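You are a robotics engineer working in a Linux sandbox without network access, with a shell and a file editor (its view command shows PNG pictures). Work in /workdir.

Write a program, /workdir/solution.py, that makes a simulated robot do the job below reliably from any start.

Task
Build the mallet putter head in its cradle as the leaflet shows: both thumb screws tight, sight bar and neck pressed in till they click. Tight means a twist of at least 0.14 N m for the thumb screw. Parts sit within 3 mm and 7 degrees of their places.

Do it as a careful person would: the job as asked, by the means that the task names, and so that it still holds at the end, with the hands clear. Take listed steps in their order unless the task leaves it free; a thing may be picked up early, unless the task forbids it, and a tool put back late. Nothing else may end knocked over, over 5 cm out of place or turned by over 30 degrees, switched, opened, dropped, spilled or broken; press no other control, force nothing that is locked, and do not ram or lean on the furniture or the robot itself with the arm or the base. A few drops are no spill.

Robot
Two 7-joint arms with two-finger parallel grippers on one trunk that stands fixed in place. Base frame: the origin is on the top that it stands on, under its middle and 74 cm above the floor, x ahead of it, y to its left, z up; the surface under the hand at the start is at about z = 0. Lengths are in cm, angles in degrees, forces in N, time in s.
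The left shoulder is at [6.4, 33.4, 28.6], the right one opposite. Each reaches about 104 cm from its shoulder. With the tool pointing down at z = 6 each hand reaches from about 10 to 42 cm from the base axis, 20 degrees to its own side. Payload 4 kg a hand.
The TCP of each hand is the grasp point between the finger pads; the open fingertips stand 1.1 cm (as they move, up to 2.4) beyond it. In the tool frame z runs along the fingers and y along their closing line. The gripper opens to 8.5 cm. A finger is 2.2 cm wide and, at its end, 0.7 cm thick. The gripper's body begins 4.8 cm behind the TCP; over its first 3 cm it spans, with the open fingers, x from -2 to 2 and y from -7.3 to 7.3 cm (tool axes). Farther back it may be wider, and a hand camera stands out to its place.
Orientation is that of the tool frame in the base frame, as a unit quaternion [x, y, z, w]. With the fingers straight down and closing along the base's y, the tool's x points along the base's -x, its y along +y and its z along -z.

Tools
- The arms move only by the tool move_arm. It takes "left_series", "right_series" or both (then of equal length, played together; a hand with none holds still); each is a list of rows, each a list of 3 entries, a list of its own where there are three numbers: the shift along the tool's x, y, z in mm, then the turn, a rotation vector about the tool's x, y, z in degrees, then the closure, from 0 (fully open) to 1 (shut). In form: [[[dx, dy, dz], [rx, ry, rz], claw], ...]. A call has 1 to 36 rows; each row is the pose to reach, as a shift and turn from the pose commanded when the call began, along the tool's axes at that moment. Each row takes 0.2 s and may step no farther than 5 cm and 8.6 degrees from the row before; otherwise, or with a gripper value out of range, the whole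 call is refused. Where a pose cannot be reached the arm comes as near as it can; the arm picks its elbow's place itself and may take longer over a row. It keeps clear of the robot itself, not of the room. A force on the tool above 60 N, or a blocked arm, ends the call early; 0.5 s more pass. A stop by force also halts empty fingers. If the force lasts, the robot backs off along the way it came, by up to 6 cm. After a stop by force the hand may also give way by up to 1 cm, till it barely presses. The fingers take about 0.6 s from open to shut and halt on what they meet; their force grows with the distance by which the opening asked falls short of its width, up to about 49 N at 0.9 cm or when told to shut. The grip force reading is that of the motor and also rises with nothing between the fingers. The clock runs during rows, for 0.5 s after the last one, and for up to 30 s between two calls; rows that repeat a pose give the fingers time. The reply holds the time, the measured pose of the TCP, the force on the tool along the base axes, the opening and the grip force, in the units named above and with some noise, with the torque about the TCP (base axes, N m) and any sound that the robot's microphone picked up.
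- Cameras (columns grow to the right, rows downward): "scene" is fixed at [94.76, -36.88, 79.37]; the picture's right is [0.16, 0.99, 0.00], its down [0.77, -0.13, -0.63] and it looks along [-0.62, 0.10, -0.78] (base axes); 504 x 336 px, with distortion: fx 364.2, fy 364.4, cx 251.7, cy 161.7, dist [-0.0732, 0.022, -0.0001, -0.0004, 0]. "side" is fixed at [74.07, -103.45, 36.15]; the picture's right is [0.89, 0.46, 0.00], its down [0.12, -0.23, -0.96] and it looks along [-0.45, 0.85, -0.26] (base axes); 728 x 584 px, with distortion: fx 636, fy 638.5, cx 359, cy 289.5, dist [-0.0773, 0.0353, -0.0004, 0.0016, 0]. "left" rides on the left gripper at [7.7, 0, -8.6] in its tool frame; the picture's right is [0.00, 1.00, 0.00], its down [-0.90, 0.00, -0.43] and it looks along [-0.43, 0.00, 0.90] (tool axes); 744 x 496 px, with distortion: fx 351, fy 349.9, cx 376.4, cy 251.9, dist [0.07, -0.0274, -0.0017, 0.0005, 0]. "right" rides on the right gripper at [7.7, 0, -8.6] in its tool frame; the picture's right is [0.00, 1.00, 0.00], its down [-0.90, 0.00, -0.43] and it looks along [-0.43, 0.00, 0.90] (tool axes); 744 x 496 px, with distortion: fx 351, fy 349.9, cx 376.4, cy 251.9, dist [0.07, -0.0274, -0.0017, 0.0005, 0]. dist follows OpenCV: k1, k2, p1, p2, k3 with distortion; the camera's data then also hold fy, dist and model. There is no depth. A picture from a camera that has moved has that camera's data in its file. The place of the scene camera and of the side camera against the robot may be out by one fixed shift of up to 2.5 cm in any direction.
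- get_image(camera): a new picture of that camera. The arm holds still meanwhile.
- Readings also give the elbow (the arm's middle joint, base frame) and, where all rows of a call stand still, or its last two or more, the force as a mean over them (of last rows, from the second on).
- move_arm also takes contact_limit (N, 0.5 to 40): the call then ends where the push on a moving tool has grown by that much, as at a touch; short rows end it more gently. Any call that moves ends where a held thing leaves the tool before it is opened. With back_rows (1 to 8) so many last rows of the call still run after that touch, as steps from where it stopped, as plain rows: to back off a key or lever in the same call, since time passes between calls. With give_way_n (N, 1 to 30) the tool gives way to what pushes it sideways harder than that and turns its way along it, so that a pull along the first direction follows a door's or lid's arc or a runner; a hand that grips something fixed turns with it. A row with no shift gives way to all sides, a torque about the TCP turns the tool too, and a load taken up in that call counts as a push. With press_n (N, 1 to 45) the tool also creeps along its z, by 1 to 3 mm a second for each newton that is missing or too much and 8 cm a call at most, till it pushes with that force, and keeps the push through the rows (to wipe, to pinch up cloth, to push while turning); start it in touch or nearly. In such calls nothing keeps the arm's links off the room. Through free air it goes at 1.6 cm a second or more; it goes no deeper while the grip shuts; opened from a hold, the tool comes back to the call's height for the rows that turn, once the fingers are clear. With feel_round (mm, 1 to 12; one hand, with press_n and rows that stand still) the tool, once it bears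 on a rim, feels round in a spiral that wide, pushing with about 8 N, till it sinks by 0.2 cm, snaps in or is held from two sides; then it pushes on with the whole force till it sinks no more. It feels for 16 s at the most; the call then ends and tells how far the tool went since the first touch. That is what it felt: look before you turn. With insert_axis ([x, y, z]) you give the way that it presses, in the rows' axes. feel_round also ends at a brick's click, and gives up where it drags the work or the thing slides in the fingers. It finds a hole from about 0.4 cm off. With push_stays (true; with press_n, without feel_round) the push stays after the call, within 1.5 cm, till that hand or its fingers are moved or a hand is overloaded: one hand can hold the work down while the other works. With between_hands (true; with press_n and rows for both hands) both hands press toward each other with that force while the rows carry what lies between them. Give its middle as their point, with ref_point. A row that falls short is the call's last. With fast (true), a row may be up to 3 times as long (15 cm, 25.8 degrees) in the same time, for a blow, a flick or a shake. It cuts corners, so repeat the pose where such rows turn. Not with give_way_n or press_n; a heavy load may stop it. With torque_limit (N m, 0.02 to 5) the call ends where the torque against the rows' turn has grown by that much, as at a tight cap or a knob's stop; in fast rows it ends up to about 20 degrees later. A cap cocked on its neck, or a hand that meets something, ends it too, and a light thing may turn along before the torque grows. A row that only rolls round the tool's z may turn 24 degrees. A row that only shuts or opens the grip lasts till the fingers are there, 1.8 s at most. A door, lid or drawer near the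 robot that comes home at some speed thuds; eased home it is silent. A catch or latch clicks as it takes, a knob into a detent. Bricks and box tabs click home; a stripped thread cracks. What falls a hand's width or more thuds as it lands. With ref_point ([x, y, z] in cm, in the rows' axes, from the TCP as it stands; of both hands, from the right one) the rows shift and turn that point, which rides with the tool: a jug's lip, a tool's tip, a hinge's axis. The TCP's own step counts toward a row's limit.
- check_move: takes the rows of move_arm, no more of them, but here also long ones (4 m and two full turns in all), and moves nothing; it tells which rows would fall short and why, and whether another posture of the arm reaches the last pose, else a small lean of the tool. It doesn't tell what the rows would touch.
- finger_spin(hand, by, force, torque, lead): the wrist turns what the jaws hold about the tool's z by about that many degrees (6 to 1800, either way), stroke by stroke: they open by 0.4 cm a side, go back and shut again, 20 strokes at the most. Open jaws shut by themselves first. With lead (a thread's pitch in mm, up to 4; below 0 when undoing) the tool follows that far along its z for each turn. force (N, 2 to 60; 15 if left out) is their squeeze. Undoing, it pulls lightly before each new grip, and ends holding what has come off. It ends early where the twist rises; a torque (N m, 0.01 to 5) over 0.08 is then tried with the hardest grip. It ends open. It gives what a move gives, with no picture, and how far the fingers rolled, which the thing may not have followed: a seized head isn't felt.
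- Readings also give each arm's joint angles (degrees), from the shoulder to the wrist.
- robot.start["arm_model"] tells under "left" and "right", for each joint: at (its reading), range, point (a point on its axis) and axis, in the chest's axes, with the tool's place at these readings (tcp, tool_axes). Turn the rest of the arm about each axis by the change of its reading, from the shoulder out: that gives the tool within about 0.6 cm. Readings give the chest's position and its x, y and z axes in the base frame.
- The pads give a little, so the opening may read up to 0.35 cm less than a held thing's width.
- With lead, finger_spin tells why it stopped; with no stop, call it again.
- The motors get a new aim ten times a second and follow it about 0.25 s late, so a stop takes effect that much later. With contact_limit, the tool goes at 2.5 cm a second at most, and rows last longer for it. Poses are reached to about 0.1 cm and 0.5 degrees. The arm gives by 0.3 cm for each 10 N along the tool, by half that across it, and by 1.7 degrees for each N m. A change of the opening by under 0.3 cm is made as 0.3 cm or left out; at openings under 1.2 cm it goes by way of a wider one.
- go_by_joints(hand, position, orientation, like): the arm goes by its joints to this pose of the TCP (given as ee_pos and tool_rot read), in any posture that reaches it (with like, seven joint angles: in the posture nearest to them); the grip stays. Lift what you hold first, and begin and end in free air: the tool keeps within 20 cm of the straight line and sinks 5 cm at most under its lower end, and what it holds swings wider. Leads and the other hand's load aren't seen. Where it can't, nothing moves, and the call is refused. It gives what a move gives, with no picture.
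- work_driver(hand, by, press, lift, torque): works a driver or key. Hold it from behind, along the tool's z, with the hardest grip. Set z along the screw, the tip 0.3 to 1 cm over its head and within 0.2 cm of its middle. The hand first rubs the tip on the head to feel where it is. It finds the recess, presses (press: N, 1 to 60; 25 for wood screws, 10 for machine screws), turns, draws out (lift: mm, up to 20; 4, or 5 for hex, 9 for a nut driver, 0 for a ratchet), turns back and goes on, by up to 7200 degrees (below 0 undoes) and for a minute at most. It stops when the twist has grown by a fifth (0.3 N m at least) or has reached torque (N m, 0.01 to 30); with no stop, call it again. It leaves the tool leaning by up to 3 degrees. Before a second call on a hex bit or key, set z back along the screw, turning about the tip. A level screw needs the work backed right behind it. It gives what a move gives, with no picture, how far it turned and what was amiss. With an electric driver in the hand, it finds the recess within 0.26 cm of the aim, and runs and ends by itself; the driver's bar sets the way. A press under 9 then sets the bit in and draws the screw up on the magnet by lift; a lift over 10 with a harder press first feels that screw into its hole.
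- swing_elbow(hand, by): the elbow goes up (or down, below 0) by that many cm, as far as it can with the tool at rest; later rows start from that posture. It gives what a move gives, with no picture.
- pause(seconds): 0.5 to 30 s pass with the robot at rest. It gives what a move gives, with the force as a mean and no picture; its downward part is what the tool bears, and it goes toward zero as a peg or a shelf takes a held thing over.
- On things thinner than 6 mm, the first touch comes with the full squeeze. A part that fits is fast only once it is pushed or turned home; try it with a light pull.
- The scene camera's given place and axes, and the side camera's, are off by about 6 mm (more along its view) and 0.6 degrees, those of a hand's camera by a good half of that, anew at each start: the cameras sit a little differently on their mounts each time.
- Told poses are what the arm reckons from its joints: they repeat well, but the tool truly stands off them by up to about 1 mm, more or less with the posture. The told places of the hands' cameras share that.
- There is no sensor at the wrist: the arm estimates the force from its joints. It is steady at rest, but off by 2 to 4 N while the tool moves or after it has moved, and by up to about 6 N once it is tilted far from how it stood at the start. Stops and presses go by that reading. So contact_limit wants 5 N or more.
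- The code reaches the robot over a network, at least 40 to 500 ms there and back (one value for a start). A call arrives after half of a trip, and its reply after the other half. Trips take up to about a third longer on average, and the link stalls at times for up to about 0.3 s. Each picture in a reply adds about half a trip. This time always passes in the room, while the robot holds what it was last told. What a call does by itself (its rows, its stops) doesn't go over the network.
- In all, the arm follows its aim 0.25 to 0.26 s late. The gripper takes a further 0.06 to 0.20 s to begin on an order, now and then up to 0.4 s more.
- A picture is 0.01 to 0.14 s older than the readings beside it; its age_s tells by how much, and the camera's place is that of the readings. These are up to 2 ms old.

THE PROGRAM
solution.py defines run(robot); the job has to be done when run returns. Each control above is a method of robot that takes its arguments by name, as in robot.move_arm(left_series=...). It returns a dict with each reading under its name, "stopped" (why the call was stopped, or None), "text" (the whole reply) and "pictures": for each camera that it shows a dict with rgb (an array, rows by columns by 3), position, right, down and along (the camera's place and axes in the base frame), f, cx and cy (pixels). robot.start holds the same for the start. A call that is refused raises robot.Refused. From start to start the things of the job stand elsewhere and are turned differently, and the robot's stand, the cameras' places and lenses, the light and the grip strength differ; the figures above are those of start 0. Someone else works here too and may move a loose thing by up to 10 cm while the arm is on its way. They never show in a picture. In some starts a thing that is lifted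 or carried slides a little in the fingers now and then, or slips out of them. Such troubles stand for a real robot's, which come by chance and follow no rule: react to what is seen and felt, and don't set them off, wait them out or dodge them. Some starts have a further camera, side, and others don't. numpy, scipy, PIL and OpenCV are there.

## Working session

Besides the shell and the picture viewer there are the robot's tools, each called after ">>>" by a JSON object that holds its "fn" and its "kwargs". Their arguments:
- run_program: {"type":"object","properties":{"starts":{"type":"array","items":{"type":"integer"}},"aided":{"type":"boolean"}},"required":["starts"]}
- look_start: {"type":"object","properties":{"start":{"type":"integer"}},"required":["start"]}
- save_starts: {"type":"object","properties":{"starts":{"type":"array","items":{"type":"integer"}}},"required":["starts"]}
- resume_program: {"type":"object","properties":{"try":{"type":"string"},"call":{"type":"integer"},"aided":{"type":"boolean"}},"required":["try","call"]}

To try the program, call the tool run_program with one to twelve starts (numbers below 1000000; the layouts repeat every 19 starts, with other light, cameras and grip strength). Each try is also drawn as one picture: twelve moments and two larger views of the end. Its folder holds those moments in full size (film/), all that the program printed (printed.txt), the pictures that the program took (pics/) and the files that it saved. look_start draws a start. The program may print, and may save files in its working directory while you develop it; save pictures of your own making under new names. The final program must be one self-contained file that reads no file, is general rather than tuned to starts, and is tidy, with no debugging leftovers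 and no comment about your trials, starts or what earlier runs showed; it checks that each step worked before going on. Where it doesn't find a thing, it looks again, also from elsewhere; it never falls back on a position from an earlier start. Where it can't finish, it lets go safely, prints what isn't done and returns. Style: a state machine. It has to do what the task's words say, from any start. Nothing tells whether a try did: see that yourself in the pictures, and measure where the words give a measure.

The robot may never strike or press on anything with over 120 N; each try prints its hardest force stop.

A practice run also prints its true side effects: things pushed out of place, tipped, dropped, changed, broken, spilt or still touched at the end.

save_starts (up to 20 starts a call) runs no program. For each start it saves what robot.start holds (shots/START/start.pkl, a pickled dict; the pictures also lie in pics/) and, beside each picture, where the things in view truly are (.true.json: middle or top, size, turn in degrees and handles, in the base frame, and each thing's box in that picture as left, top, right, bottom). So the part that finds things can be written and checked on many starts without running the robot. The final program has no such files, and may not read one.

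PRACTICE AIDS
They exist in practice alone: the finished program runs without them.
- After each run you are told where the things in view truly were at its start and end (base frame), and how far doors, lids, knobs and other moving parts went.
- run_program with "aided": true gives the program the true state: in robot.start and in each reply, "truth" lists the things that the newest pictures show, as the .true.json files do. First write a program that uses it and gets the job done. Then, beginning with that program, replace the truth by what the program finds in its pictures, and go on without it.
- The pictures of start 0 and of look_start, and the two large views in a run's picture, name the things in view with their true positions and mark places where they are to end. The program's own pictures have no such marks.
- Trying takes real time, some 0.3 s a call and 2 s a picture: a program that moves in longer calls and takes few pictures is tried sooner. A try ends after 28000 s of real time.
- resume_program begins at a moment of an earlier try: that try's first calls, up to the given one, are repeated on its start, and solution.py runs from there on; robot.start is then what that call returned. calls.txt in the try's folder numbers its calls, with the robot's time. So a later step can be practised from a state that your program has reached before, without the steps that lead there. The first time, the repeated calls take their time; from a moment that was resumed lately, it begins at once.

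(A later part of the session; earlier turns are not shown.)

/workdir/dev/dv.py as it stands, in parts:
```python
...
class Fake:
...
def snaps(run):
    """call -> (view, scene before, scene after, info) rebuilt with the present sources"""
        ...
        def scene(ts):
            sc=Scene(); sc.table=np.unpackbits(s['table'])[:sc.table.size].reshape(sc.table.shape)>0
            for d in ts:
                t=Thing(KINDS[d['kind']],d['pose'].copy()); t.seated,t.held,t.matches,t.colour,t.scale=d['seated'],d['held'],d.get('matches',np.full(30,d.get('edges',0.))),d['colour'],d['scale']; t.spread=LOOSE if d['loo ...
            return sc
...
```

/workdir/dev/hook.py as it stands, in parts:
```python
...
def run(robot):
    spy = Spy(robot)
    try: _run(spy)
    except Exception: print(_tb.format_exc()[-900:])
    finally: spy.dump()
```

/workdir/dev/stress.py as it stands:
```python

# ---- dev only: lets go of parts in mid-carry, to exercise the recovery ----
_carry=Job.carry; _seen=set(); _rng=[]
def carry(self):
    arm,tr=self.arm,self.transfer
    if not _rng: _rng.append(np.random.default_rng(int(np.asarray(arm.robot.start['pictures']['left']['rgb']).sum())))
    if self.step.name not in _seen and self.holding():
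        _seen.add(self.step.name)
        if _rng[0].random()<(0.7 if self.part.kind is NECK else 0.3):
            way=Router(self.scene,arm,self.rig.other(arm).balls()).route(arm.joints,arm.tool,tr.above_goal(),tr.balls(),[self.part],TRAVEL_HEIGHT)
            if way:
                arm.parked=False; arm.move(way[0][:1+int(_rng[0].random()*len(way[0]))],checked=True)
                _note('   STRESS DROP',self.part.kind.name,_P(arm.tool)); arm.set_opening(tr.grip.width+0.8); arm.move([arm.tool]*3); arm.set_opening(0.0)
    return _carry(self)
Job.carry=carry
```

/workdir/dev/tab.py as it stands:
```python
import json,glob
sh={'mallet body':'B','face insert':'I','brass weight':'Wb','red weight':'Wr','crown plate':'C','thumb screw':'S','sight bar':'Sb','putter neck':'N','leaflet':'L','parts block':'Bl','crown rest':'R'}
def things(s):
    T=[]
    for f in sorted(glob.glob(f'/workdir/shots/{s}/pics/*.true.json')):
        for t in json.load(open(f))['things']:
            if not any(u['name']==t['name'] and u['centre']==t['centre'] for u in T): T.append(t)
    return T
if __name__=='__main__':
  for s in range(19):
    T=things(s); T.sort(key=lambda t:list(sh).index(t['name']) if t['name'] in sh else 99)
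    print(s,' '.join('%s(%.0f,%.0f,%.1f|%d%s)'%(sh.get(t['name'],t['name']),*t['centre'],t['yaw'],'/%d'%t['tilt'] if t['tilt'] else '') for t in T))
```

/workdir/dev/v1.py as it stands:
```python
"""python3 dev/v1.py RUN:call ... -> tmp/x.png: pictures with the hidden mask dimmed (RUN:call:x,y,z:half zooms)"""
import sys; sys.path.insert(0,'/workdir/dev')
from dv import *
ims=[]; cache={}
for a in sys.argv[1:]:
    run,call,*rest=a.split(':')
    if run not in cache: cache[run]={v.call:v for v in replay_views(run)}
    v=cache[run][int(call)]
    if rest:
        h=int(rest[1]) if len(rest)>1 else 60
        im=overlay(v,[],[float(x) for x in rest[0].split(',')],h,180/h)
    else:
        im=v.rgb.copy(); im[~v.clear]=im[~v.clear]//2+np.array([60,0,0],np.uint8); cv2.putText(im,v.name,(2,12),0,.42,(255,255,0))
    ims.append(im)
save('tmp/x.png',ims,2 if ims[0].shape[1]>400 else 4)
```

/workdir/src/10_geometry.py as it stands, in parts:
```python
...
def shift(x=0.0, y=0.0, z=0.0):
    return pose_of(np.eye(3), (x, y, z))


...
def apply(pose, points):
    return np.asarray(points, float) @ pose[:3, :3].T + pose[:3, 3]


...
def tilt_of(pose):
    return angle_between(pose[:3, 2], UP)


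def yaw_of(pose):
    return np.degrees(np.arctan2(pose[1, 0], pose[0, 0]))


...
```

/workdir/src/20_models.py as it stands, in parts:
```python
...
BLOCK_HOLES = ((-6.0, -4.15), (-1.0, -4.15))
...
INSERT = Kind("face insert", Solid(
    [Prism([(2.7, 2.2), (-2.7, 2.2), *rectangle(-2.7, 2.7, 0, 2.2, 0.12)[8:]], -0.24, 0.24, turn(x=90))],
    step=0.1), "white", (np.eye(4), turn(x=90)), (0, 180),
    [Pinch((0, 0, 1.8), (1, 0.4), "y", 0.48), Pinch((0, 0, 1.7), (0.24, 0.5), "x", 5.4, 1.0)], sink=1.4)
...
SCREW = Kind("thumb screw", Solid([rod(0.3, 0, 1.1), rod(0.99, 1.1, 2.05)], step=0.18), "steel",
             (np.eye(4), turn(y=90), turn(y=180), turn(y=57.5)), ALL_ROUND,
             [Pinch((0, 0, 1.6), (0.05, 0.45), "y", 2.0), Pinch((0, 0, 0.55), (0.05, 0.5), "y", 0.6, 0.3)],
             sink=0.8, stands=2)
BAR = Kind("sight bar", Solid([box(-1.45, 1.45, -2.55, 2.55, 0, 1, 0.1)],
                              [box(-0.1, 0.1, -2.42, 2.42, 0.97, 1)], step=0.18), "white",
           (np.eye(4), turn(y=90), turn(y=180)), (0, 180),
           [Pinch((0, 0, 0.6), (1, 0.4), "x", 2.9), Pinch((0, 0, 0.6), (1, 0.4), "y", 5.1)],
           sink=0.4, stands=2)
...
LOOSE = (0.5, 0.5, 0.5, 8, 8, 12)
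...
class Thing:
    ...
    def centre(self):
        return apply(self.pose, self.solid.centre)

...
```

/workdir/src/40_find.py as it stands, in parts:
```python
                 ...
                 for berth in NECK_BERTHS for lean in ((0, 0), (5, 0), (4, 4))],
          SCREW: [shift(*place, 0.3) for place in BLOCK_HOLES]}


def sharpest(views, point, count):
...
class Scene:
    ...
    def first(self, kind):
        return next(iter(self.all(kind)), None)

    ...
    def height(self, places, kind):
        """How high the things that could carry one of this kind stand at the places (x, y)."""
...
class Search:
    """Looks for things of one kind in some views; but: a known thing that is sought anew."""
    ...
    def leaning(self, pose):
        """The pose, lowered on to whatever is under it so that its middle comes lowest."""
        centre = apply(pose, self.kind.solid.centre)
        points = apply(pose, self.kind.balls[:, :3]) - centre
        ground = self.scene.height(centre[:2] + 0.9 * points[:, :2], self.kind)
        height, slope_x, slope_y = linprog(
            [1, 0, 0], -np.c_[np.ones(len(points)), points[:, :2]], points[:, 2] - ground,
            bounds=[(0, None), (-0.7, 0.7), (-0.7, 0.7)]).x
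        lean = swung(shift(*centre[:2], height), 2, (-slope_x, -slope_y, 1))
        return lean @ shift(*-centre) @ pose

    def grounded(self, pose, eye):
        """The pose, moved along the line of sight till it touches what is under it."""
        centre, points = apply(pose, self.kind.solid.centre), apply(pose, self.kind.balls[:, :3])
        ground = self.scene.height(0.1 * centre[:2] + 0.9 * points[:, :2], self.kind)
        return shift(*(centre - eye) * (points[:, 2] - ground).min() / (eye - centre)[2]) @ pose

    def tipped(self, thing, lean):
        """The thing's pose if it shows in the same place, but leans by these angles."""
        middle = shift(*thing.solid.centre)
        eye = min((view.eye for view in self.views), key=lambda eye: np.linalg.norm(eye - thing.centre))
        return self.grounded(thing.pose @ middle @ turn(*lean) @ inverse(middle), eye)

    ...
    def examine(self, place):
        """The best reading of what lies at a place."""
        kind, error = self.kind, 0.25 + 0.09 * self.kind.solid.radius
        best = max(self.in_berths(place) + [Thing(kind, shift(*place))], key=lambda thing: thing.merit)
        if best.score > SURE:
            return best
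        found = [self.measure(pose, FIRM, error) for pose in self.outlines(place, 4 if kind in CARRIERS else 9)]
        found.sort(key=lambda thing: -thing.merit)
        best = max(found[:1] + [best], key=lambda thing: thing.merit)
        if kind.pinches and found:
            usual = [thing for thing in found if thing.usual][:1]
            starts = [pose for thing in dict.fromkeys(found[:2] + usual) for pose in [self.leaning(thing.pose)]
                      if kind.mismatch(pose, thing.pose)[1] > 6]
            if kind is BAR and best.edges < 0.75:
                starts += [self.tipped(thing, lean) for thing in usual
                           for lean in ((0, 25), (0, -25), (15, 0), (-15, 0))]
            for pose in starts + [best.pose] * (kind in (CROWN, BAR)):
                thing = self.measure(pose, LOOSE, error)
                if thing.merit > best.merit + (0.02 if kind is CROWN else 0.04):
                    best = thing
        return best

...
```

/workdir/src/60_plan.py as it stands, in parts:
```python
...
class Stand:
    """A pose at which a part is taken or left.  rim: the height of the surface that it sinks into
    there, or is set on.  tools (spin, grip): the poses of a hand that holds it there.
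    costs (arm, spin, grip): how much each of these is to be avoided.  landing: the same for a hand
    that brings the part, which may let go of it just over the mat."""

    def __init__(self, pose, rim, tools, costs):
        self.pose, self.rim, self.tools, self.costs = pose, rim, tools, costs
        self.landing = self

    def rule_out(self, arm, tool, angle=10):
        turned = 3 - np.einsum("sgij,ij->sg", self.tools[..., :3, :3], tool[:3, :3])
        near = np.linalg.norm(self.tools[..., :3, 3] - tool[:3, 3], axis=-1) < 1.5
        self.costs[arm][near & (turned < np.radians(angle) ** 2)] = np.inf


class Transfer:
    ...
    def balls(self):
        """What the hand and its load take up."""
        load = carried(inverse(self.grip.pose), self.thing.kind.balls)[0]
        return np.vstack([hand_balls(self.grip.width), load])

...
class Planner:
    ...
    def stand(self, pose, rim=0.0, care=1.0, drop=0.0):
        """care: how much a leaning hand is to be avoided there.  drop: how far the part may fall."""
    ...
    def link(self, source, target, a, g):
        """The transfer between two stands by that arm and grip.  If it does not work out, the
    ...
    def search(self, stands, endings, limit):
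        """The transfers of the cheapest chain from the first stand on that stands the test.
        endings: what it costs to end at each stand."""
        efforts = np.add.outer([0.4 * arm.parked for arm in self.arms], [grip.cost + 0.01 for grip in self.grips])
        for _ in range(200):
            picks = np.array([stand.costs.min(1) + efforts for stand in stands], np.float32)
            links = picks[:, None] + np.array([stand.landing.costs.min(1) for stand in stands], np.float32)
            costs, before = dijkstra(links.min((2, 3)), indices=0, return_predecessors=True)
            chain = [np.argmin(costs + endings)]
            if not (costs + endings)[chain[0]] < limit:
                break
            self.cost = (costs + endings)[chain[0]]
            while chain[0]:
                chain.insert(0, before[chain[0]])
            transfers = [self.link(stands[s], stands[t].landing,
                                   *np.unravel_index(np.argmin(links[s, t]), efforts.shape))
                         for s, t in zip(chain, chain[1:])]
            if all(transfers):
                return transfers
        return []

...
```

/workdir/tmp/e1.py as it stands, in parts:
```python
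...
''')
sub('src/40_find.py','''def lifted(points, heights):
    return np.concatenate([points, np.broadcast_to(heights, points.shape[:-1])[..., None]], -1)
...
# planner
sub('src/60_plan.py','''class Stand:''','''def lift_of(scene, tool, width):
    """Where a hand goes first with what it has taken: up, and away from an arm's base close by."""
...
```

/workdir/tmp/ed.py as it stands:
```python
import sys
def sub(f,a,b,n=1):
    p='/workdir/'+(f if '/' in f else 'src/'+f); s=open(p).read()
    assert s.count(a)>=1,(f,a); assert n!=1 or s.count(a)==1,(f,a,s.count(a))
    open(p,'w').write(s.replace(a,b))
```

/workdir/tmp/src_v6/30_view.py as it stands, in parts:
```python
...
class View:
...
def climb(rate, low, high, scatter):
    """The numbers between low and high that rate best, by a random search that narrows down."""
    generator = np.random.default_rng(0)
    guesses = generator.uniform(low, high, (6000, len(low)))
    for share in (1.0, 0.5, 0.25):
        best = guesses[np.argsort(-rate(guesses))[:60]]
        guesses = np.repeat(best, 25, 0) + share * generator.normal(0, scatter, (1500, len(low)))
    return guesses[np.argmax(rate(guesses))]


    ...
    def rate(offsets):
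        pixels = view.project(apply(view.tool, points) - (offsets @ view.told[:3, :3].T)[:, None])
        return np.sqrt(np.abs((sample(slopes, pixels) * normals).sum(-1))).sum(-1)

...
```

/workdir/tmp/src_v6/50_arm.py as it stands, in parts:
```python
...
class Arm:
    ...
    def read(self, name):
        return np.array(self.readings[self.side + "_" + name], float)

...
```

```bash
cd /workdir; export OMP_NUM_THREADS=1 OPENBLAS_NUM_THREADS=1; awk '/^PUT_BACK t=416/{f=1} f{print substr($0,1,200); n++} n>75{exit}' runs/020_start89/trace.txt; tail -3 runs/020_start78/calls.txt; tail -3 runs/020_start88/calls.txt; free -m; cat /sys/fs/cgroup/memory.max 2>/dev/null; cat /sys/fs/cgroup/memory.events 2>/dev/null; cat /sys/fs/cgroup/memory.peak 2>/dev/null
```

```text
PUT_BACK t=416
CARRY t=416
ALIGN t=423
   #265 pic
   follow n74 firm 17.9 slid 18.5 (+0.00 +0.00 +0.00|+0.0 +0.0 +0.0)
    place z 4.75
LOWER t=423
   #266 move_arm {'contact_limit': 10} z5.16 F [0.5, -1.6, 1.2] o 0.44  
   #270 move_arm {'contact_limit': 8} z5.13 F [0.5, -1.2, 0.3] o 0.44 STOP stopped in row 3 (right hand): the force on the tool changed by as much as was asked; the commanded pose now lies on the row'
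RELEASE t=430
INSPECT t=433
   #277 pic
   fit anchor cradle 0.78 (-0.02 +0.13 +0.02|-0.0 +0.0 -0.6)
   fit anchor mallet body 0.87 (+0.03 +0.01 -0.00|-0.0 -0.0 +0.1)
    cradle [30.55 -9.97 -0.03|y-90.2 t0.0] 0.71/0.78 s9 
    leaflet [57.85 -12.48 -0.03|y-87.4 t0.0] 0.00/0.00 s0 
    parts block [30.72 -34.26 -0.01|y-93.7 t0.0] 0.88/0.92 s15 
    crown plate [25.94 33.00 0.54|y33.1 t6.8] 0.88/0.94 s8 LOOSE
    crown rest [33.00 24.38 -0.01|y90.2 t0.0] 0.64/0.82 s9 
    sight bar [8.36 -22.75 0.00|y31.4 t0.0] 0.77/0.91 s7 
    thumb screw [21.03 -9.40 -0.00|y1.0 t0.4] 0.79/0.84 s18 LOOSE
    red weight [34.67 4.67 0.00|y3.0 t0.0] 0.70/0.90 s17 
    putter neck [40.20 -13.06 0.69|y68.7 t90.0] 0.59/0.88 s19 
    brass weight [43.38 -7.45 -0.00|y1.8 t0.0] 0.65/0.89 s17 
    thumb screw [40.87 -30.53 -0.00|y2.1 t0.0] 0.84/0.93 s21 
    brass weight [42.12 -20.90 0.00|y79.8 t0.0] 0.66/0.85 s22 
    red weight [25.22 5.44 0.90|y100.3 t96.5] 0.69/0.90 s13 LOOSE
    mallet body [30.56 -9.99 0.77|y-90.1 t0.0] 0.87/0.64 s16 
    face insert [32.70 -21.24 0.00|y67.6 t0.0] 0.56/0.75 s11 
CHOOSE t=441
LOCATE t=441
   #280 pic
>> face insert into its slot: the face insert is not where it was seen
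    face insert [32.70 -21.24 0.00|y67.6 t0.0] 0.56/0.75 s18 
    missing ['face insert']
CHOOSE t=447
SEARCH t=447
   #283 pic
    missing ['face insert']
CHOOSE t=451
SEARCH t=451
   #286 pic
CHOOSE t=456
LOCATE t=456
   #293 pic
    face insert [32.20 -19.91 0.80|y74.3 t0.0] 0.67/0.86 s18 
PLAN t=469
    left w0.5 seat=True cost 1.7 n1 pick [ 59. -64.   5.  -0.   0. -42.] place [ 47. -65.   5.  -0.  -0. -25.] [25.89 -9.98 1.17|y89.9 t0.0]
APPROACH t=469
   #299 pic
>> face insert into its slot: the face insert does not lie as it did
LOCATE t=477
   #304 pic
    face insert [32.10 -21.46 0.00|y89.2 t0.0] 0.62/0.82 s17 
PLAN t=485
    left w0.5 seat=True cost 1.7 n1 pick [ 60. -64.   4.  -0.   0. -26.] place [ 47. -65.   5.  -0.  -0. -25.] [25.89 -9.98 1.17|y89.9 t0.0]
APPROACH t=485
   #312 pic
PICK t=497
   #313 move_arm {'contact_limit': 15} z6.04 F [-0.2, 0.8, 0.6] o 2.48  
   #314 move_arm {'contact_limit': 10} z3.97 F [0.5, 0.1, -0.7] o 2.48  
   #319 pic
   fit fit face insert 0.05 (+0.00 +0.00 +0.00|+0.0 -0.0 +0.1)
CARRY t=508
ALIGN t=510
   #324 pic
   follow n74 firm 11.4 slid 11.7 (+0.00 +0.00 -0.00|+0.0 +0.0 +0.0)
   fit anchor cradle 0.78 (-0.03 -0.02 -0.05|-0.0 +0.0 +0.2)
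   fit anchor mallet body 0.88 (+0.00 +0.01 -0.00|-0.0 +0.0 -0.1)
    place z 5.11
LOWER t=510
   #325 move_arm {'contact_limit': 10} z7.73 F [-0.2, 0.5, 0.2] o 0.44  
   #329 move_arm {'contact_limit': 8} z6.30 F [0.5, -0.4, 2.1] o 0.44 STOP stopped in row 11 (left hand): the force on the tool changed by as much as was asked; the commanded pose now lies on the row'
ALIGN t=521
   #331 pic
   follow n74 firm 11.5 slid 11.6 (+0.00 +0.00 -0.00|+0.0 +0.0 +0.0)
371 572.7 s check_move
372 575.2 s move_arm
373 575.4 s get_image
597 740.9 s move_arm
598 802.7 s finger_spin
599 827.4 s finger_spin
               total        used        free      shared  buff/cache   available
Mem:            3984         258        3807          13          84        3725
Swap:              0           0           0
```

```bash
cd /workdir; export OMP_NUM_THREADS=1 OPENBLAS_NUM_THREADS=1; python3 dev/v1.py 020_start89:217:32.2,-19.7,1.5:70 020_start89:230:32.2,-19.7,2:90 020_start89:237:26,-10,4.5:110 020_start89:252:26,-10,4.5:110 020_start89:319:32.2,-19.7,2:90 020_start89:324:26,-10,4.5:110 020_start89:339:26,-10,4.5:110 020_start89:349:25.8,-10,2.5:70
```

```text
(no output)
```

View /workdir/tmp/x.png

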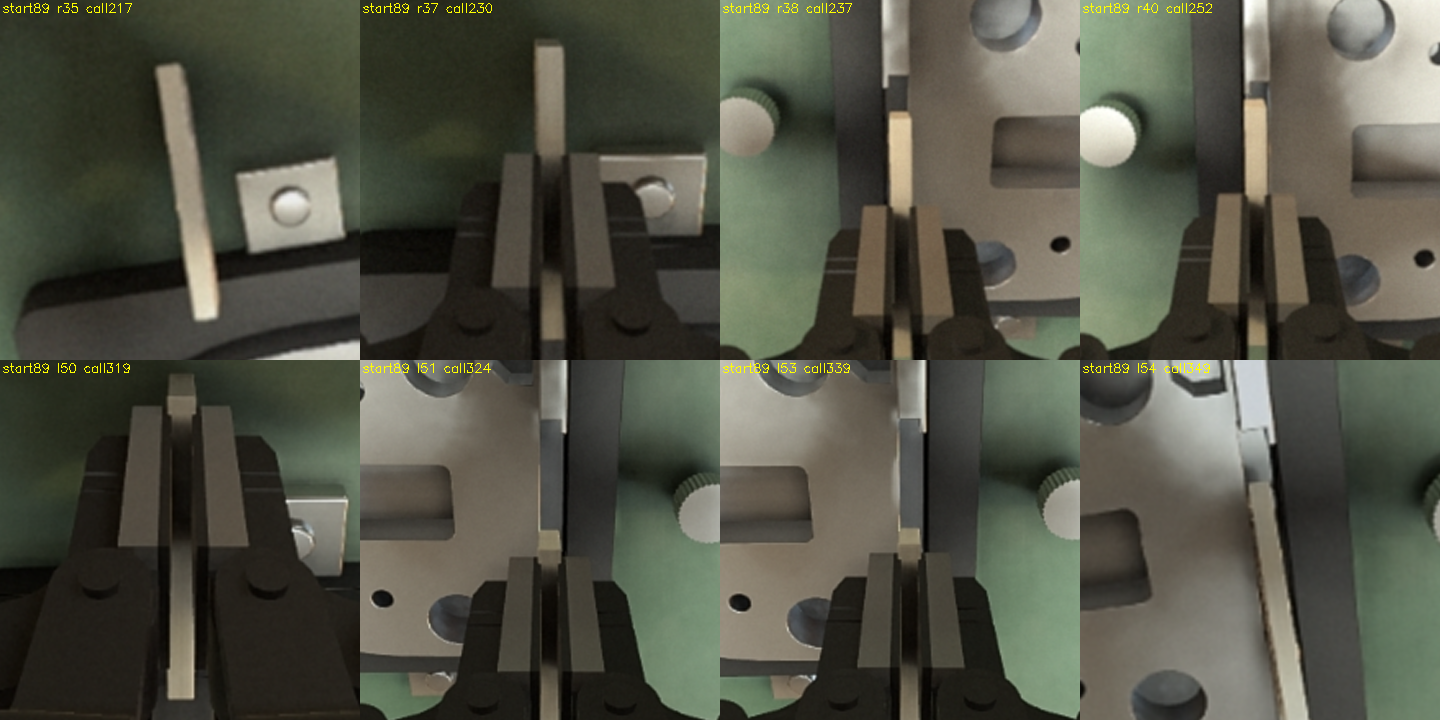

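```bash
cd /workdir; awk '/^ALIGN t=521/{f=1} f{print substr($0,1,220); n++} n>40{exit}' runs/020_start89/trace.txt
```

```text
ALIGN t=521
   #331 pic
   follow n74 firm 11.5 slid 11.6 (+0.00 +0.00 -0.00|+0.0 +0.0 +0.0)
   fit anchor cradle 0.78 (+0.01 +0.01 -0.04|-0.0 -0.0 +0.1)
   fit anchor mallet body 0.89 (+0.00 +0.00 -0.00|-0.0 +0.0 -0.1)
    place z 5.07
LOWER t=521
   #332 move_arm {'contact_limit': 10} z7.63 F [1.5, 1.4, 1.5] o 0.44  
   #336 move_arm {'contact_limit': 8} z6.29 F [0.2, -0.1, 0.1] o 0.44 STOP stopped in row 11 (left hand): the force on the tool changed by as much as was asked; the commanded pose now lies on the row's line, as far along
   #337 move_arm {'press_n': 12, 'feel_round': 3} z6.15 F [-1.1, -0.1, 9.6] o 0.44  the left tool went since the first touch: [-0.03, -0.03, -0.16]
ALIGN t=548
   #339 pic
   follow n74 firm 11.6 slid 13.5 (-0.06 +0.00 +0.10|-0.4 +22.4 +0.3)
   fit anchor cradle 0.71 (+0.02 +0.03 -0.01|-0.0 -0.0 -0.4)
   fit anchor mallet body 0.88 (+0.00 +0.00 -0.00|-0.0 -0.0 -0.0)
    place z 4.98
LOWER t=548
   #340 move_arm {'contact_limit': 10} z7.53 F [0.2, -0.2, -0.1] o 0.44  
   #344 move_arm {'contact_limit': 8} z5.25 F [0.7, -0.5, 1.1] o 0.44 STOP stopped in row 14 (left hand): the force on the tool changed by as much as was asked; the commanded pose now lies on the row's line, as far along
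RELEASE t=557
CHECK t=560
   #349 pic
   fit anchor cradle 0.73 (+0.02 -0.03 +0.02|-0.0 +0.0 +0.0)
   fit anchor mallet body 0.85 (+0.00 +0.00 +0.00|+0.0 -0.0 -0.0)
   seat face insert 0.79/0.36 (+0.00 -0.06 +0.00|-0.2 +0.0 +1.6)
   bears 0.78
>> Done: face insert into its slot
CHOOSE t=562
LOCATE t=562
   #352 swing_elbow {'hand': 'left', 'by': 30} z10.92 F [-1.0, 1.1, 0.7] o 8.52  
   #353 pic
    brass weight [43.40 -7.47 -0.00|y5.5 t0.0] 0.69/0.88 s18 
PLAN t=568
    left w1.2 seat=True cost 1.3 n1 pick [ 55. -47.   4.   0.   0. -97.] place [ 45. -60.   5.  -0.  -0. -91.] [28.82 -5.86 1.08|y29.6 t0.1]
APPROACH t=568
   #359 pic
PICK t=575
   #360 move_arm {'contact_limit': 15} z6.07 F [0.7, -0.8, -1.8] o 3.24  
   #361 move_arm {'contact_limit': 10} z4.03 F [-0.6, 0.2, -0.5] o 3.24  
   #366 pic
   fit fit brass weight 0.53 (+0.00 -0.00 +0.00|-0.0 -0.5 -0.0)
```

```bash
cd /workdir; python3 - <<'E'
import glob,re,collections
H=collections.defaultdict(list); S=collections.defaultdict(list)
for f in sorted(glob.glob('runs/01[2-9]_*/trace.txt')+glob.glob('runs/02*/trace.txt')):
    L=open(f).read().split('\n'); run=f.split('/')[1]; call=None
    for i,l in enumerate(L):
        m=re.match(r'\s+#(\d+) pic',l)
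        if m: call=m.group(1)
        m=re.match(r'\s+fit fit (.*?) (\d\.\d\d) ',l)
        if m: H[m.group(1)].append((float(m.group(2)),run[:3]+'_'+run[9:]+'#'+call))
        m=re.match(r'\s+bears (\d\.\d\d)',l)
        if m:
            m2=re.match(r'\s+seat (.*?) (\d\.\d\d)/(-?\d\.\d\d)',L[i-1])
            if m2: S[m2.group(1)].append((float(m.group(1)),float(m2.group(2)),float(m2.group(3)),run[:3]+'_'+run[9:]+'#'+call))
for k,v in H.items():
    v.sort(); print(k,len(v),'lowest',v[:5],'median',v[len(v)//2][0])
print()
v=S['face insert']; v.sort(key=lambda a:a[2]); print(' '.join('%.2f/%.2f/%.2f'%a[:3] for a in v))
E
```

```text
brass weight 90 lowest [(0.32, '020_85#175'), (0.39, '020_81#199'), (0.4, '014_58#74'), (0.44, '014_71#169'), (0.44, '020_85#38')] median 0.57
mallet body 29 lowest [(0.64, '013_49#34'), (0.67, '020_87#35'), (0.68, '013_47#60'), (0.7, '013_38#61'), (0.7, '020_85#66')] median 0.75
face insert 46 lowest [(0.05, '020_89#319'), (0.62, '020_83#169'), (0.67, '014_67#102'), (0.72, '013_47#234'), (0.72, '020_87#161')] median 0.88
red weight 80 lowest [(0.31, '020_81#358'), (0.36, '020_89#428'), (0.37, '014_72#245'), (0.38, '013_45#63'), (0.38, '014_58#328')] median 0.55
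crown plate 35 lowest [(0.67, '014_62#254'), (0.72, '013_38#258'), (0.72, '013_40#290'), (0.74, '020_83#346'), (0.75, '013_49#272')] median 0.81
thumb screw 72 lowest [(0.0, '013_45#411'), (0.37, '014_65#509'), (0.56, '014_64#471'), (0.57, '020_89#760'), (0.58, '014_60#315')] median 0.79
sight bar 34 lowest [(0.37, '020_85#575'), (0.67, '020_92#67'), (0.7, '014_72#34'), (0.7, '020_85#613'), (0.71, '020_92#597')] median 0.77
putter neck 59 lowest [(0.39, '017_68#25'), (0.4, '014_60#492'), (0.41, '013_40#510'), (0.41, '014_67#524'), (0.47, '014_71#535')] median 0.64

0.28/0.54/-0.36 0.12/0.37/-0.26 0.86/0.90/0.22 0.91/0.88/0.22 0.96/0.86/0.23 0.95/0.85/0.28 0.97/0.88/0.28 0.97/0.92/0.28 0.97/0.89/0.29 0.89/0.90/0.29 0.97/0.91/0.29 0.97/0.95/0.30 0.99/0.97/0.30 0.97/0.90/0.30 0.93/0.93/0.31 0.96/0.89/0.32 0.94/0.91/0.32 0.97/0.88/0.33 0.98/0.95/0.33 0.94/0.89/0.34 0.90/0.90/0.34 0.97/0.90/0.35 0.98/0.92/0.35 0.92/0.91/0.36 0.78/0.79/0.36 0.99/0.96/0.37 0.98/0.95/0.39 0.89/0.92/0.39 0.91/0.92/0.41
```

```bash
cd /workdir; export OMP_NUM_THREADS=1 OPENBLAS_NUM_THREADS=1; cp -r src tmp/src_v7; grep -B12 -A8 "#411 pic" runs/013_start45/trace.txt | cut -c1-150; python3 - <<'E'
import sys; sys.path.insert(0,'tmp')
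from ed import sub
sub('src/60_plan.py','''    costs (arm, spin, grip): how much each of these is to be avoided.  landing: the same for a hand
    that brings the part, which may let go of it just over the mat."""

    def __init__(self, pose, rim, tools, costs):
        self.pose, self.rim, self.tools, self.costs = pose, rim, tools, costs
        self.landing = self
''','''    costs (arm, spin, grip): how much each of these is to be avoided.  landing: the stand for a hand
    that brings the part, where that differs; it may let go of the part just over the mat."""

    def __init__(self, pose, rim, tools, costs):
        self.pose, self.rim, self.tools, self.costs = pose, rim, tools, costs
        self.landing = None
''')
sub('src/60_plan.py','''        for _ in range(200):
            picks = np.array([stand.costs.min(1) + efforts for stand in stands], np.float32)
            links = picks[:, None] + np.array([stand.landing.costs.min(1) for stand in stands], np.float32)
            costs, before = dijkstra(links.min((2, 3)), indices=0, return_predecessors=True)
''','''        landings = [stand.landing or stand for stand in stands]
        for _ in range(200):
            picks = np.array([stand.costs.min(1) + efforts for stand in stands], np.float32)
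            places = np.array([stand.costs.min(1) for stand in landings], np.float32)
            links = np.array([(pick + places).min((1, 2)) for pick in picks])
            costs, before = dijkstra(links, indices=0, return_predecessors=True)
''')
sub('src/60_plan.py','''            transfers = [self.link(stands[s], stands[t].landing,
                                   *np.unravel_index(np.argmin(links[s, t]), efforts.shape))
''','''            transfers = [self.link(stands[s], landings[t],
                                   *np.unravel_index(np.argmin(picks[s] + places[t]), efforts.shape))
''')
sub('src/30_view.py','''        best = guesses[np.argsort(-rate(guesses))[:60]]
''','''        rates = np.concatenate([rate(batch) for batch in np.split(guesses, 10)])
        best = guesses[np.argsort(-rates)[:60]]
''')
E
./build.sh dev dev/stress.py; timeout 560 python3 dev/mem.py 020_start87 solution.py 2>&1 | grep -v "^Done" | cut -c1-120 | tail -20
```

```text
PLAN t=552
    left w2.0 seat=True cost 6.4 n1 pick [ 63. -70.   4. -30.  -5. 100.] place [ 62. -58.   6. -27. -14. 118.] [31.01 -33.41 2.58|y-120.3 t0.1]
APPROACH t=552
   #399 check left hand would fall short: row 1 (row 1: the arm would meet the robot's body; short by 4.3 cm and 0.0 degrees; no clear posture reaches
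>> right thumb screw in and tight: the hand cannot get to the thumb screw like this
PLAN t=559
    left w2.0 seat=True cost 6.8 n1 pick [ 72. -71.   4. -28.  10.  70.] place [ 62. -58.   6. -27. -14. 118.] [31.01 -33.41 2.58|y-120.3 t0.1]
APPROACH t=559
   #404 pic
PICK t=565
   #405 move_arm {'contact_limit': 15} z5.54 F [-0.6, -0.6, 0.5] o 4.05  
   #406 move_arm {'contact_limit': 10} z3.59 F [-0.2, 0.3, 1.3] o 4.05  
   #411 pic
   fit fit thumb screw 0.00 (+0.00 +0.00 +0.00|-0.0 -0.0 +0.0)
2628 solution.py
base 139 loaded 203
survey peak 314 now 267
approach peak 346 now 282
face insert into its slot: the face insert slipped out of the fingers
locate peak 386 now 325
face insert into its slot: the jaws shut to 0.00 cm, which is not the face insert
approach peak 415 now 350
right thumb screw in and tight: the thumb screw slipped out of the fingers
right thumb screw in and tight: the thumb screw is not in its seat
locate peak 449 now 354
The putter head is built.
end 373 peak 466 cpu 129.401241964
```

```bash
cd /workdir; export OMP_NUM_THREADS=1 OPENBLAS_NUM_THREADS=1; cat dev/snap.py | head -40; python3 dev/v1.py 020_start89:197:32.2,-19.7,1.5:60 020_start89:200:32.2,-19.7,1.5:70 020_start89:205:32.2,-19.7,1.5:70 020_start89:211:32.2,-19.7,1.5:90 020_start89:280:32.2,-19.7,1.5:70 020_start89:293:32.2,-19.7,1.5:70 020_start89:304:32.2,-19.7,1.5:70 020_start89:312:32.2,-19.7,1.5:90
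```

```text
"""python3 dev/snap.py RUN: replays and stores every view with the scene as known at the next robot call (tmp/snap_RUN.pk, plain data)"""
import sys; sys.path.insert(0,'/workdir/dev')
from rp import *
def plain(t,G): return dict(kind=t.kind.name,pose=t.pose.copy(),seated=t.seated,held=t.held,matches=t.matches,colour=t.colour,scale=t.scale,loose=t.spread is G['LOOSE'])
for run in sys.argv[1:]:
    G={}; d=glob.glob(f'/workdir/runs/{run}*/')[0]; exec(compile(open(d+'solution.py').read(),d+'solution.py','exec'),G); G['print']=lambda *a:None
    log=loadlog(run); out={}
    class R2(Replay):
        def __getattr__(s,name):
            f=Replay.__getattr__(s,name)
            def g(**kw):
                if s.i in out and 'after' not in out[s.i]: out[s.i]['after']=[plain(t,G) for t in job.scene.things]; out[s.i]['error']=out[s.i].pop('lens').error.copy()
                return f(**kw)
            return g
    rb=R2(log,10**6); job=G['Job'](G['Spy'](rb)); look=G['Arm'].look
    def spylook(s,other):
        v=look(s,other); f=sys._getframe(1); names=[]
        while f: names.append(f.f_code.co_name); f=f.f_back
        out[rb.i]=dict(side=s.side,state=[n for n in names[:names.index('_jobrun')] if n not in('f','advance')][-1],step=job.steps[0].name if job.steps else '',lens=v.lens,mount=v.lens.mount,reading=v.reading,opening=v.opening,blinds=v.blinds,
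            before=[plain(t,G) for t in job.scene.things],part=job.scene.things.index(job.part) if job.part in job.scene.things else None,held=job.hold.pose.copy() if job.hold else None,mat=job.scene.mat.astype(np.float16),table=np.packbits(job.scene.table))
        return v
    G['Arm'].look=spylook
    try: job.run()
    except (End,cv2.error): pass
    pickle.dump({k:v for k,v in out.items() if 'after' in v},open(f'/workdir/tmp/snap_{run}.pk','wb')); print(run,len(out),'views; replayed to',rb.i,'of',len(log))
```

View /workdir/tmp/x.png

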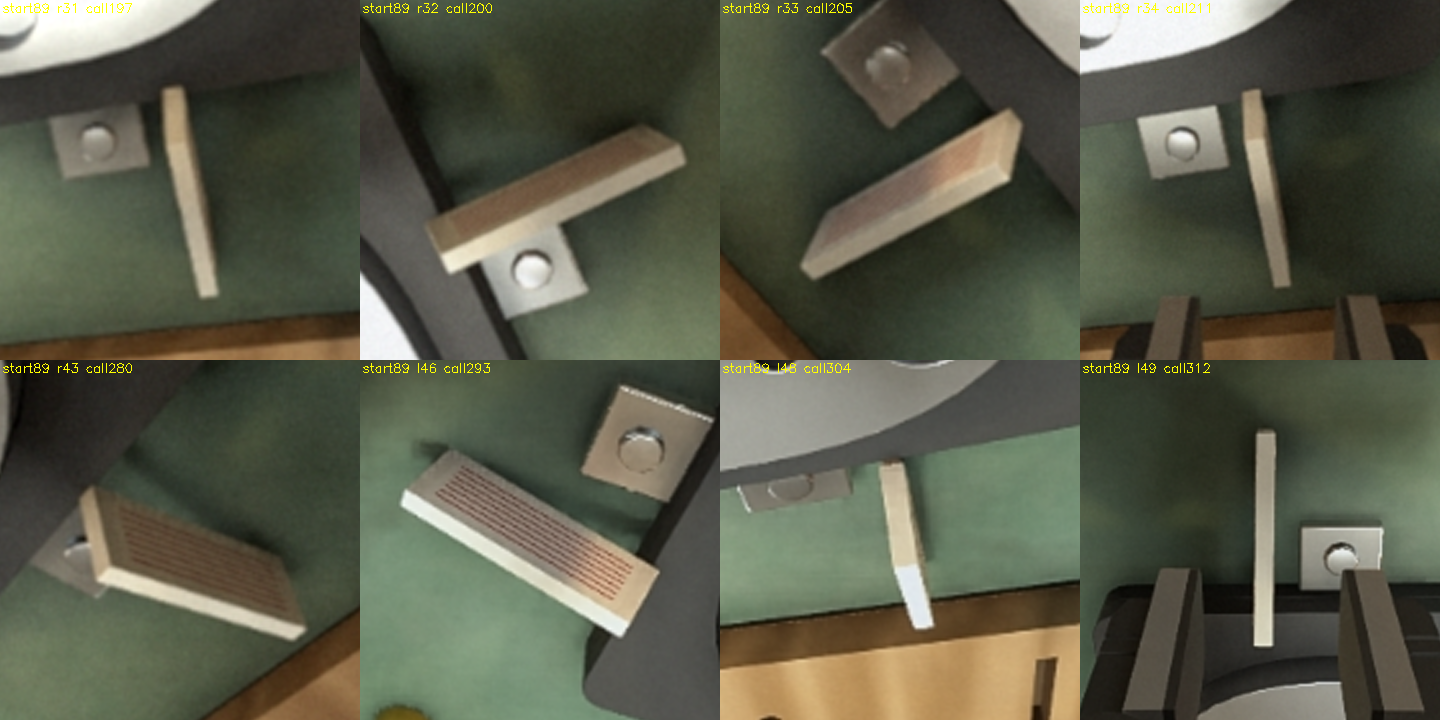

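```bash
cd /workdir; export OMP_NUM_THREADS=1 OPENBLAS_NUM_THREADS=1; python3 dev/snap.py 020_start89; cat dev/e5.sh; sed -n 1,200p dev/e5.py | head -60
```

```text
020_start89 143 views; replayed to 961 of 962
#!/bin/bash
export OMP_NUM_THREADS=1 OPENBLAS_NUM_THREADS=1; cd /workdir
a=(); b=(); i=0; for r in "$@"; do if ((i%2)); then b+=($r); else a+=($r); fi; i=$((i+1)); done
python3 dev/e5.py "${a[@]}" > tmp/o1.txt 2>&1 & python3 dev/e5.py "${b[@]}" > tmp/o2.txt 2>&1; wait; cat tmp/o1.txt tmp/o2.txt | cut -c1-700
"""perception regression on aided snapshots: python3 dev/e5.py RUN.. ; prints problems and score ranges"""
import sys; sys.path.insert(0,'/workdir/dev')
from dv import *
from tab import sh
import collections
ST=collections.defaultdict(list); bad=0; N=0
for run in sys.argv[1:]:
    S,get=snaps(run); out=[]
    for c,s in S.items():
        if s['state'] not in('locate','inspect','search'): continue
        v,sc,_=get(c); T=[u for u in v.truth or [] if 'centre' in u]
        if not T: continue
        point=v.on_plane([v.middle+(0,-20)],1)[0]; before=list(sc.things)
        if s['part'] is not None and s['state']=='locate': sc.things[s['part']].scale=0
        review_things(sc,[v],point); find_things(sc,[v])
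        def near(t):
            c_=[u for u in T if u['name']==t.kind.name]
            u=min(c_,key=lambda u:np.linalg.norm(t.centre-u['centre'])) if c_ else None
            return u,(np.linalg.norm(t.centre-u['centre']) if u else 99)
        for t in before:
            if t not in sc.things and near(t)[1]<1: out.append('#%d LOST %s%s'%(c,sh[t.kind.name],'(refound)' if any(np.linalg.norm(o.centre-t.centre)<1.5 for o in sc.all(t.kind)) else ''))
        for t in sc.things:
            if t.seated or t.kind is LEAFLET: continue
            u,d=near(t); close=np.linalg.norm(t.centre-point)<9 and v.shows(v.project(t.centre))
            if t not in before and d>1.5: out.append('#%d FALSE %s %.2f/%.2f s%d'%(c,sh[t.kind.name],t.edges,t.colour,t.scale))
            elif close and t.kind.pinches:
                N+=1
                if d>.35 or abs(tilt_of(t.pose)-u['tilt'])>8: out.append('#%d %s d%.1f t%d/%s %.2f/%.2f'%(c,sh[t.kind.name],d,tilt_of(t.pose),u and u['tilt'],t.edges,t.colour))
                else: ST[sh[t.kind.name]].append((t.edges,t.colour,t.score))
    bad+=len(out); print(run,' | '.join(out),flush=True)
print('bad',bad,'of',N,' '.join('%s e%.2f c%.2f s%.2f/%.2f'%(k,*np.median(a,0),np.min(a,0)[2]) for k,a in ST.items()))
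```

```bash
cd /workdir; export OMP_NUM_THREADS=1 OPENBLAS_NUM_THREADS=1; python3 - <<'E'
import sys; sys.path.insert(0,'tmp')
from ed import sub
sub('src/40_find.py','''          SCREW: [shift(*place, 0.3) for place in BLOCK_HOLES]}
''','''          SCREW: [shift(*place, 0.3) for place in BLOCK_HOLES]}
LEANS = {BAR: ((0, 25), (0, -25), (15, 0), (-15, 0)), INSERT: ((0, 18), (0, -18))}
''')
sub('src/40_find.py','''            if kind is BAR and best.edges < 0.75:
                starts += [self.tipped(thing, lean) for thing in usual
                           for lean in ((0, 25), (0, -25), (15, 0), (-15, 0))]
''','''            if best.edges < 0.75:
                starts += [self.tipped(thing, lean) for thing in usual for lean in LEANS.get(kind, ())]
''')
E
cat > tmp/t1.py <<'E'
import sys; sys.path.insert(0,'/workdir/dev')
from dv import *
S,get=snaps('020_start89')
for calls in ([197],[200],[200,205],[217],[277],[280],[283],[286],[293],[304]):
    vs=[get(c)[0] for c in calls]; sc=get(calls[-1])[1]; but=sc.first(INSERT)
    t=Search(sc,INSERT,vs,but).examine(np.array([32.2,-19.9]))
    u=[u for u in vs[-1].truth or [] if u['name']=='face insert']
    print(calls,t.centre.round(2),'tilt %.0f yaw %.0f %.2f/%.2f foot %.2f'%(tilt_of(t.pose),yaw_of(t.pose),t.edges,t.colour,t.footing),t.spread is LOOSE,u and (u[0]['centre'],u[0]['tilt']))
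E
python3 tmp/t1.py
```

```text
[197] [ 32.17 -19.89   1.7 ] tilt 18 yaw 89 0.92/0.81 foot 0.17 True ([32.2, -19.8, 1.9], 19)
[200] [ 31.2  -19.97   1.37] tilt 37 yaw 95 0.58/0.54 foot 0.16 True ([32.2, -19.8, 1.9], 19)
[200, 205] [ 32.43 -19.76   1.5 ] tilt 0 yaw 81 0.41/0.65 foot 0.14 False ([32.2, -19.8, 1.9], 19)
[217] [ 32.14 -19.64   1.68] tilt 18 yaw 88 0.71/0.84 foot 0.28 True ([32.2, -19.8, 1.9], 19)
[277] [ 32.59 -20.38   1.46] tilt 11 yaw 79 0.69/0.84 foot 0.12 True ([32.2, -19.9, 1.9], 18)
[280] [ 31.73 -19.93   1.46] tilt 10 yaw 97 0.75/0.48 foot 0.07 True ([32.2, -19.9, 1.9], 18)
[283] [ 32.2 -19.9   1.1] tilt 0 yaw 0 0.00/0.00 foot 0.00 False ([32.2, -19.9, 1.9], 18)
[286] [ 32.15 -19.21   1.9 ] tilt 0 yaw 89 0.90/0.85 foot 0.66 False ([32.2, -19.9, 1.9], 18)
[293] [ 32.34 -19.95   1.7 ] tilt 16 yaw 87 0.96/0.92 foot 0.09 True ([32.2, -19.9, 1.9], 18)
[304] [ 32.16 -20.27   1.67] tilt 18 yaw 89 0.87/0.90 foot 0.17 True ([32.2, -19.9, 1.9], 18)
```

```bash
cd /workdir; export OMP_NUM_THREADS=1 OPENBLAS_NUM_THREADS=1; python3 - <<'E'
import sys; sys.path.insert(0,'tmp')
from ed import sub
sub('src/40_find.py','''        centre, points = apply(pose, self.kind.solid.centre), apply(pose, self.kind.balls[:, :3])
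        ground = self.scene.height(0.1''','''        centre = apply(pose, self.kind.solid.centre)
        points = apply(pose, np.vstack([self.kind.solid.corners, self.kind.balls[:, :3]]))
        ground = self.scene.height(0.1''')
E
python3 tmp/t1.py | cut -c1-75; timeout 570 dev/e5.sh 009_start23 010_start23 010_start30 011_start27 012_start22 012_start24 012_start26 013_start38 013_start40 013_start45 013_start47 013_start49 013_start50 | cut -c1-260
```

```text
[197] [ 32.19 -19.8    1.92] tilt 20 yaw 89 0.92/0.82 foot 0.00 True ([32.2
[200] [ 31.19 -19.94   1.46] tilt 40 yaw 93 0.58/0.50 foot 0.05 True ([32.2
[200, 205] [ 32.43 -19.76   1.5 ] tilt 0 yaw 81 0.41/0.65 foot 0.14 False (
[217] [ 32.14 -19.68   1.83] tilt 18 yaw 88 0.73/0.85 foot 0.20 True ([32.2
[277] [ 32.52 -20.28   1.55] tilt 11 yaw 79 0.69/0.84 foot 0.03 True ([32.2
[280] [ 32.27 -19.47   2.25] tilt 9 yaw 97 0.68/0.54 foot 0.09 True ([32.2,
[283] [ 32.2 -19.9   1.1] tilt 0 yaw 0 0.00/0.00 foot 0.00 False ([32.2, -1
[286] [ 32.15 -19.21   1.9 ] tilt 0 yaw 89 0.90/0.85 foot 0.66 False ([32.2
[293] [ 32.23 -19.97   1.84] tilt 18 yaw 88 0.99/0.93 foot 0.02 True ([32.2
[304] [ 32.18 -20.01   1.83] tilt 18 yaw 89 0.86/0.91 foot 0.02 True ([32.2
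009_start23 
010_start30 #98 Wb d0.5 t0/0 0.62/0.65
012_start22 #407 Sb d0.1 t19/28 0.92/0.87
012_start26 #214 FALSE I 0.82/0.60 s8 | #233 FALSE I 0.77/0.40 s14 | #249 FALSE I 0.52/0.45 s14 | #261 FALSE I 0.73/0.67 s13 | #265 FALSE I 0.87/0.63 s13 | #269 I d24.4 t0/27 0.91/0.56
013_start40 
013_start47 #135 FALSE I 0.51/0.40 s7
013_start50 
bad 9 of 196 B e0.83 c0.95 s0.89/0.87 I e0.83 c0.88 s0.84/0.74 Wb e0.70 c0.86 s0.75/0.59 S e0.86 c0.83 s0.86/0.62 Sb e0.89 c0.88 s0.88/0.74 Wr e0.72 c0.90 s0.80/0.69 C e0.74 c0.89 s0.81/0.77 N e0.67 c0.91 s0.76/0.71
010_start23 #103 Wb d6.7 t179/0 0.62/0.49 | #107 Wb d6.7 t179/0 0.66/0.45 | #111 Wb d6.8 t179/0 0.66/0.41 | #115 Wb d6.8 t179/0 0.67/0.44 | #119 Wb d6.8 t179/0 0.64/0.45 | #123 Wb d6.7 t179/0 0.65/0.43 | #127 Wb d6.7 t179/0 0.66/0.44 | #131 Wb d6.7 t179/0 0.66
011_start27 #14 FALSE S 0.45/0.46 s12 | #30 FALSE S 0.39/0.53 s17
012_start24 
013_start38 
013_start45 #51 LOST Wb
013_start49 
bad 17 of 221 B e0.85 c0.94 s0.90/0.86 I e0.94 c0.90 s0.84/0.80 Wb e0.67 c0.88 s0.75/0.64 S e0.81 c0.78 s0.79/0.66 N e0.67 c0.84 s0.75/0.54 Wr e0.70 c0.90 s0.80/0.66 Sb e0.91 c0.87 s0.89/0.83 C e0.80 c0.94 s0.86/0.77
```

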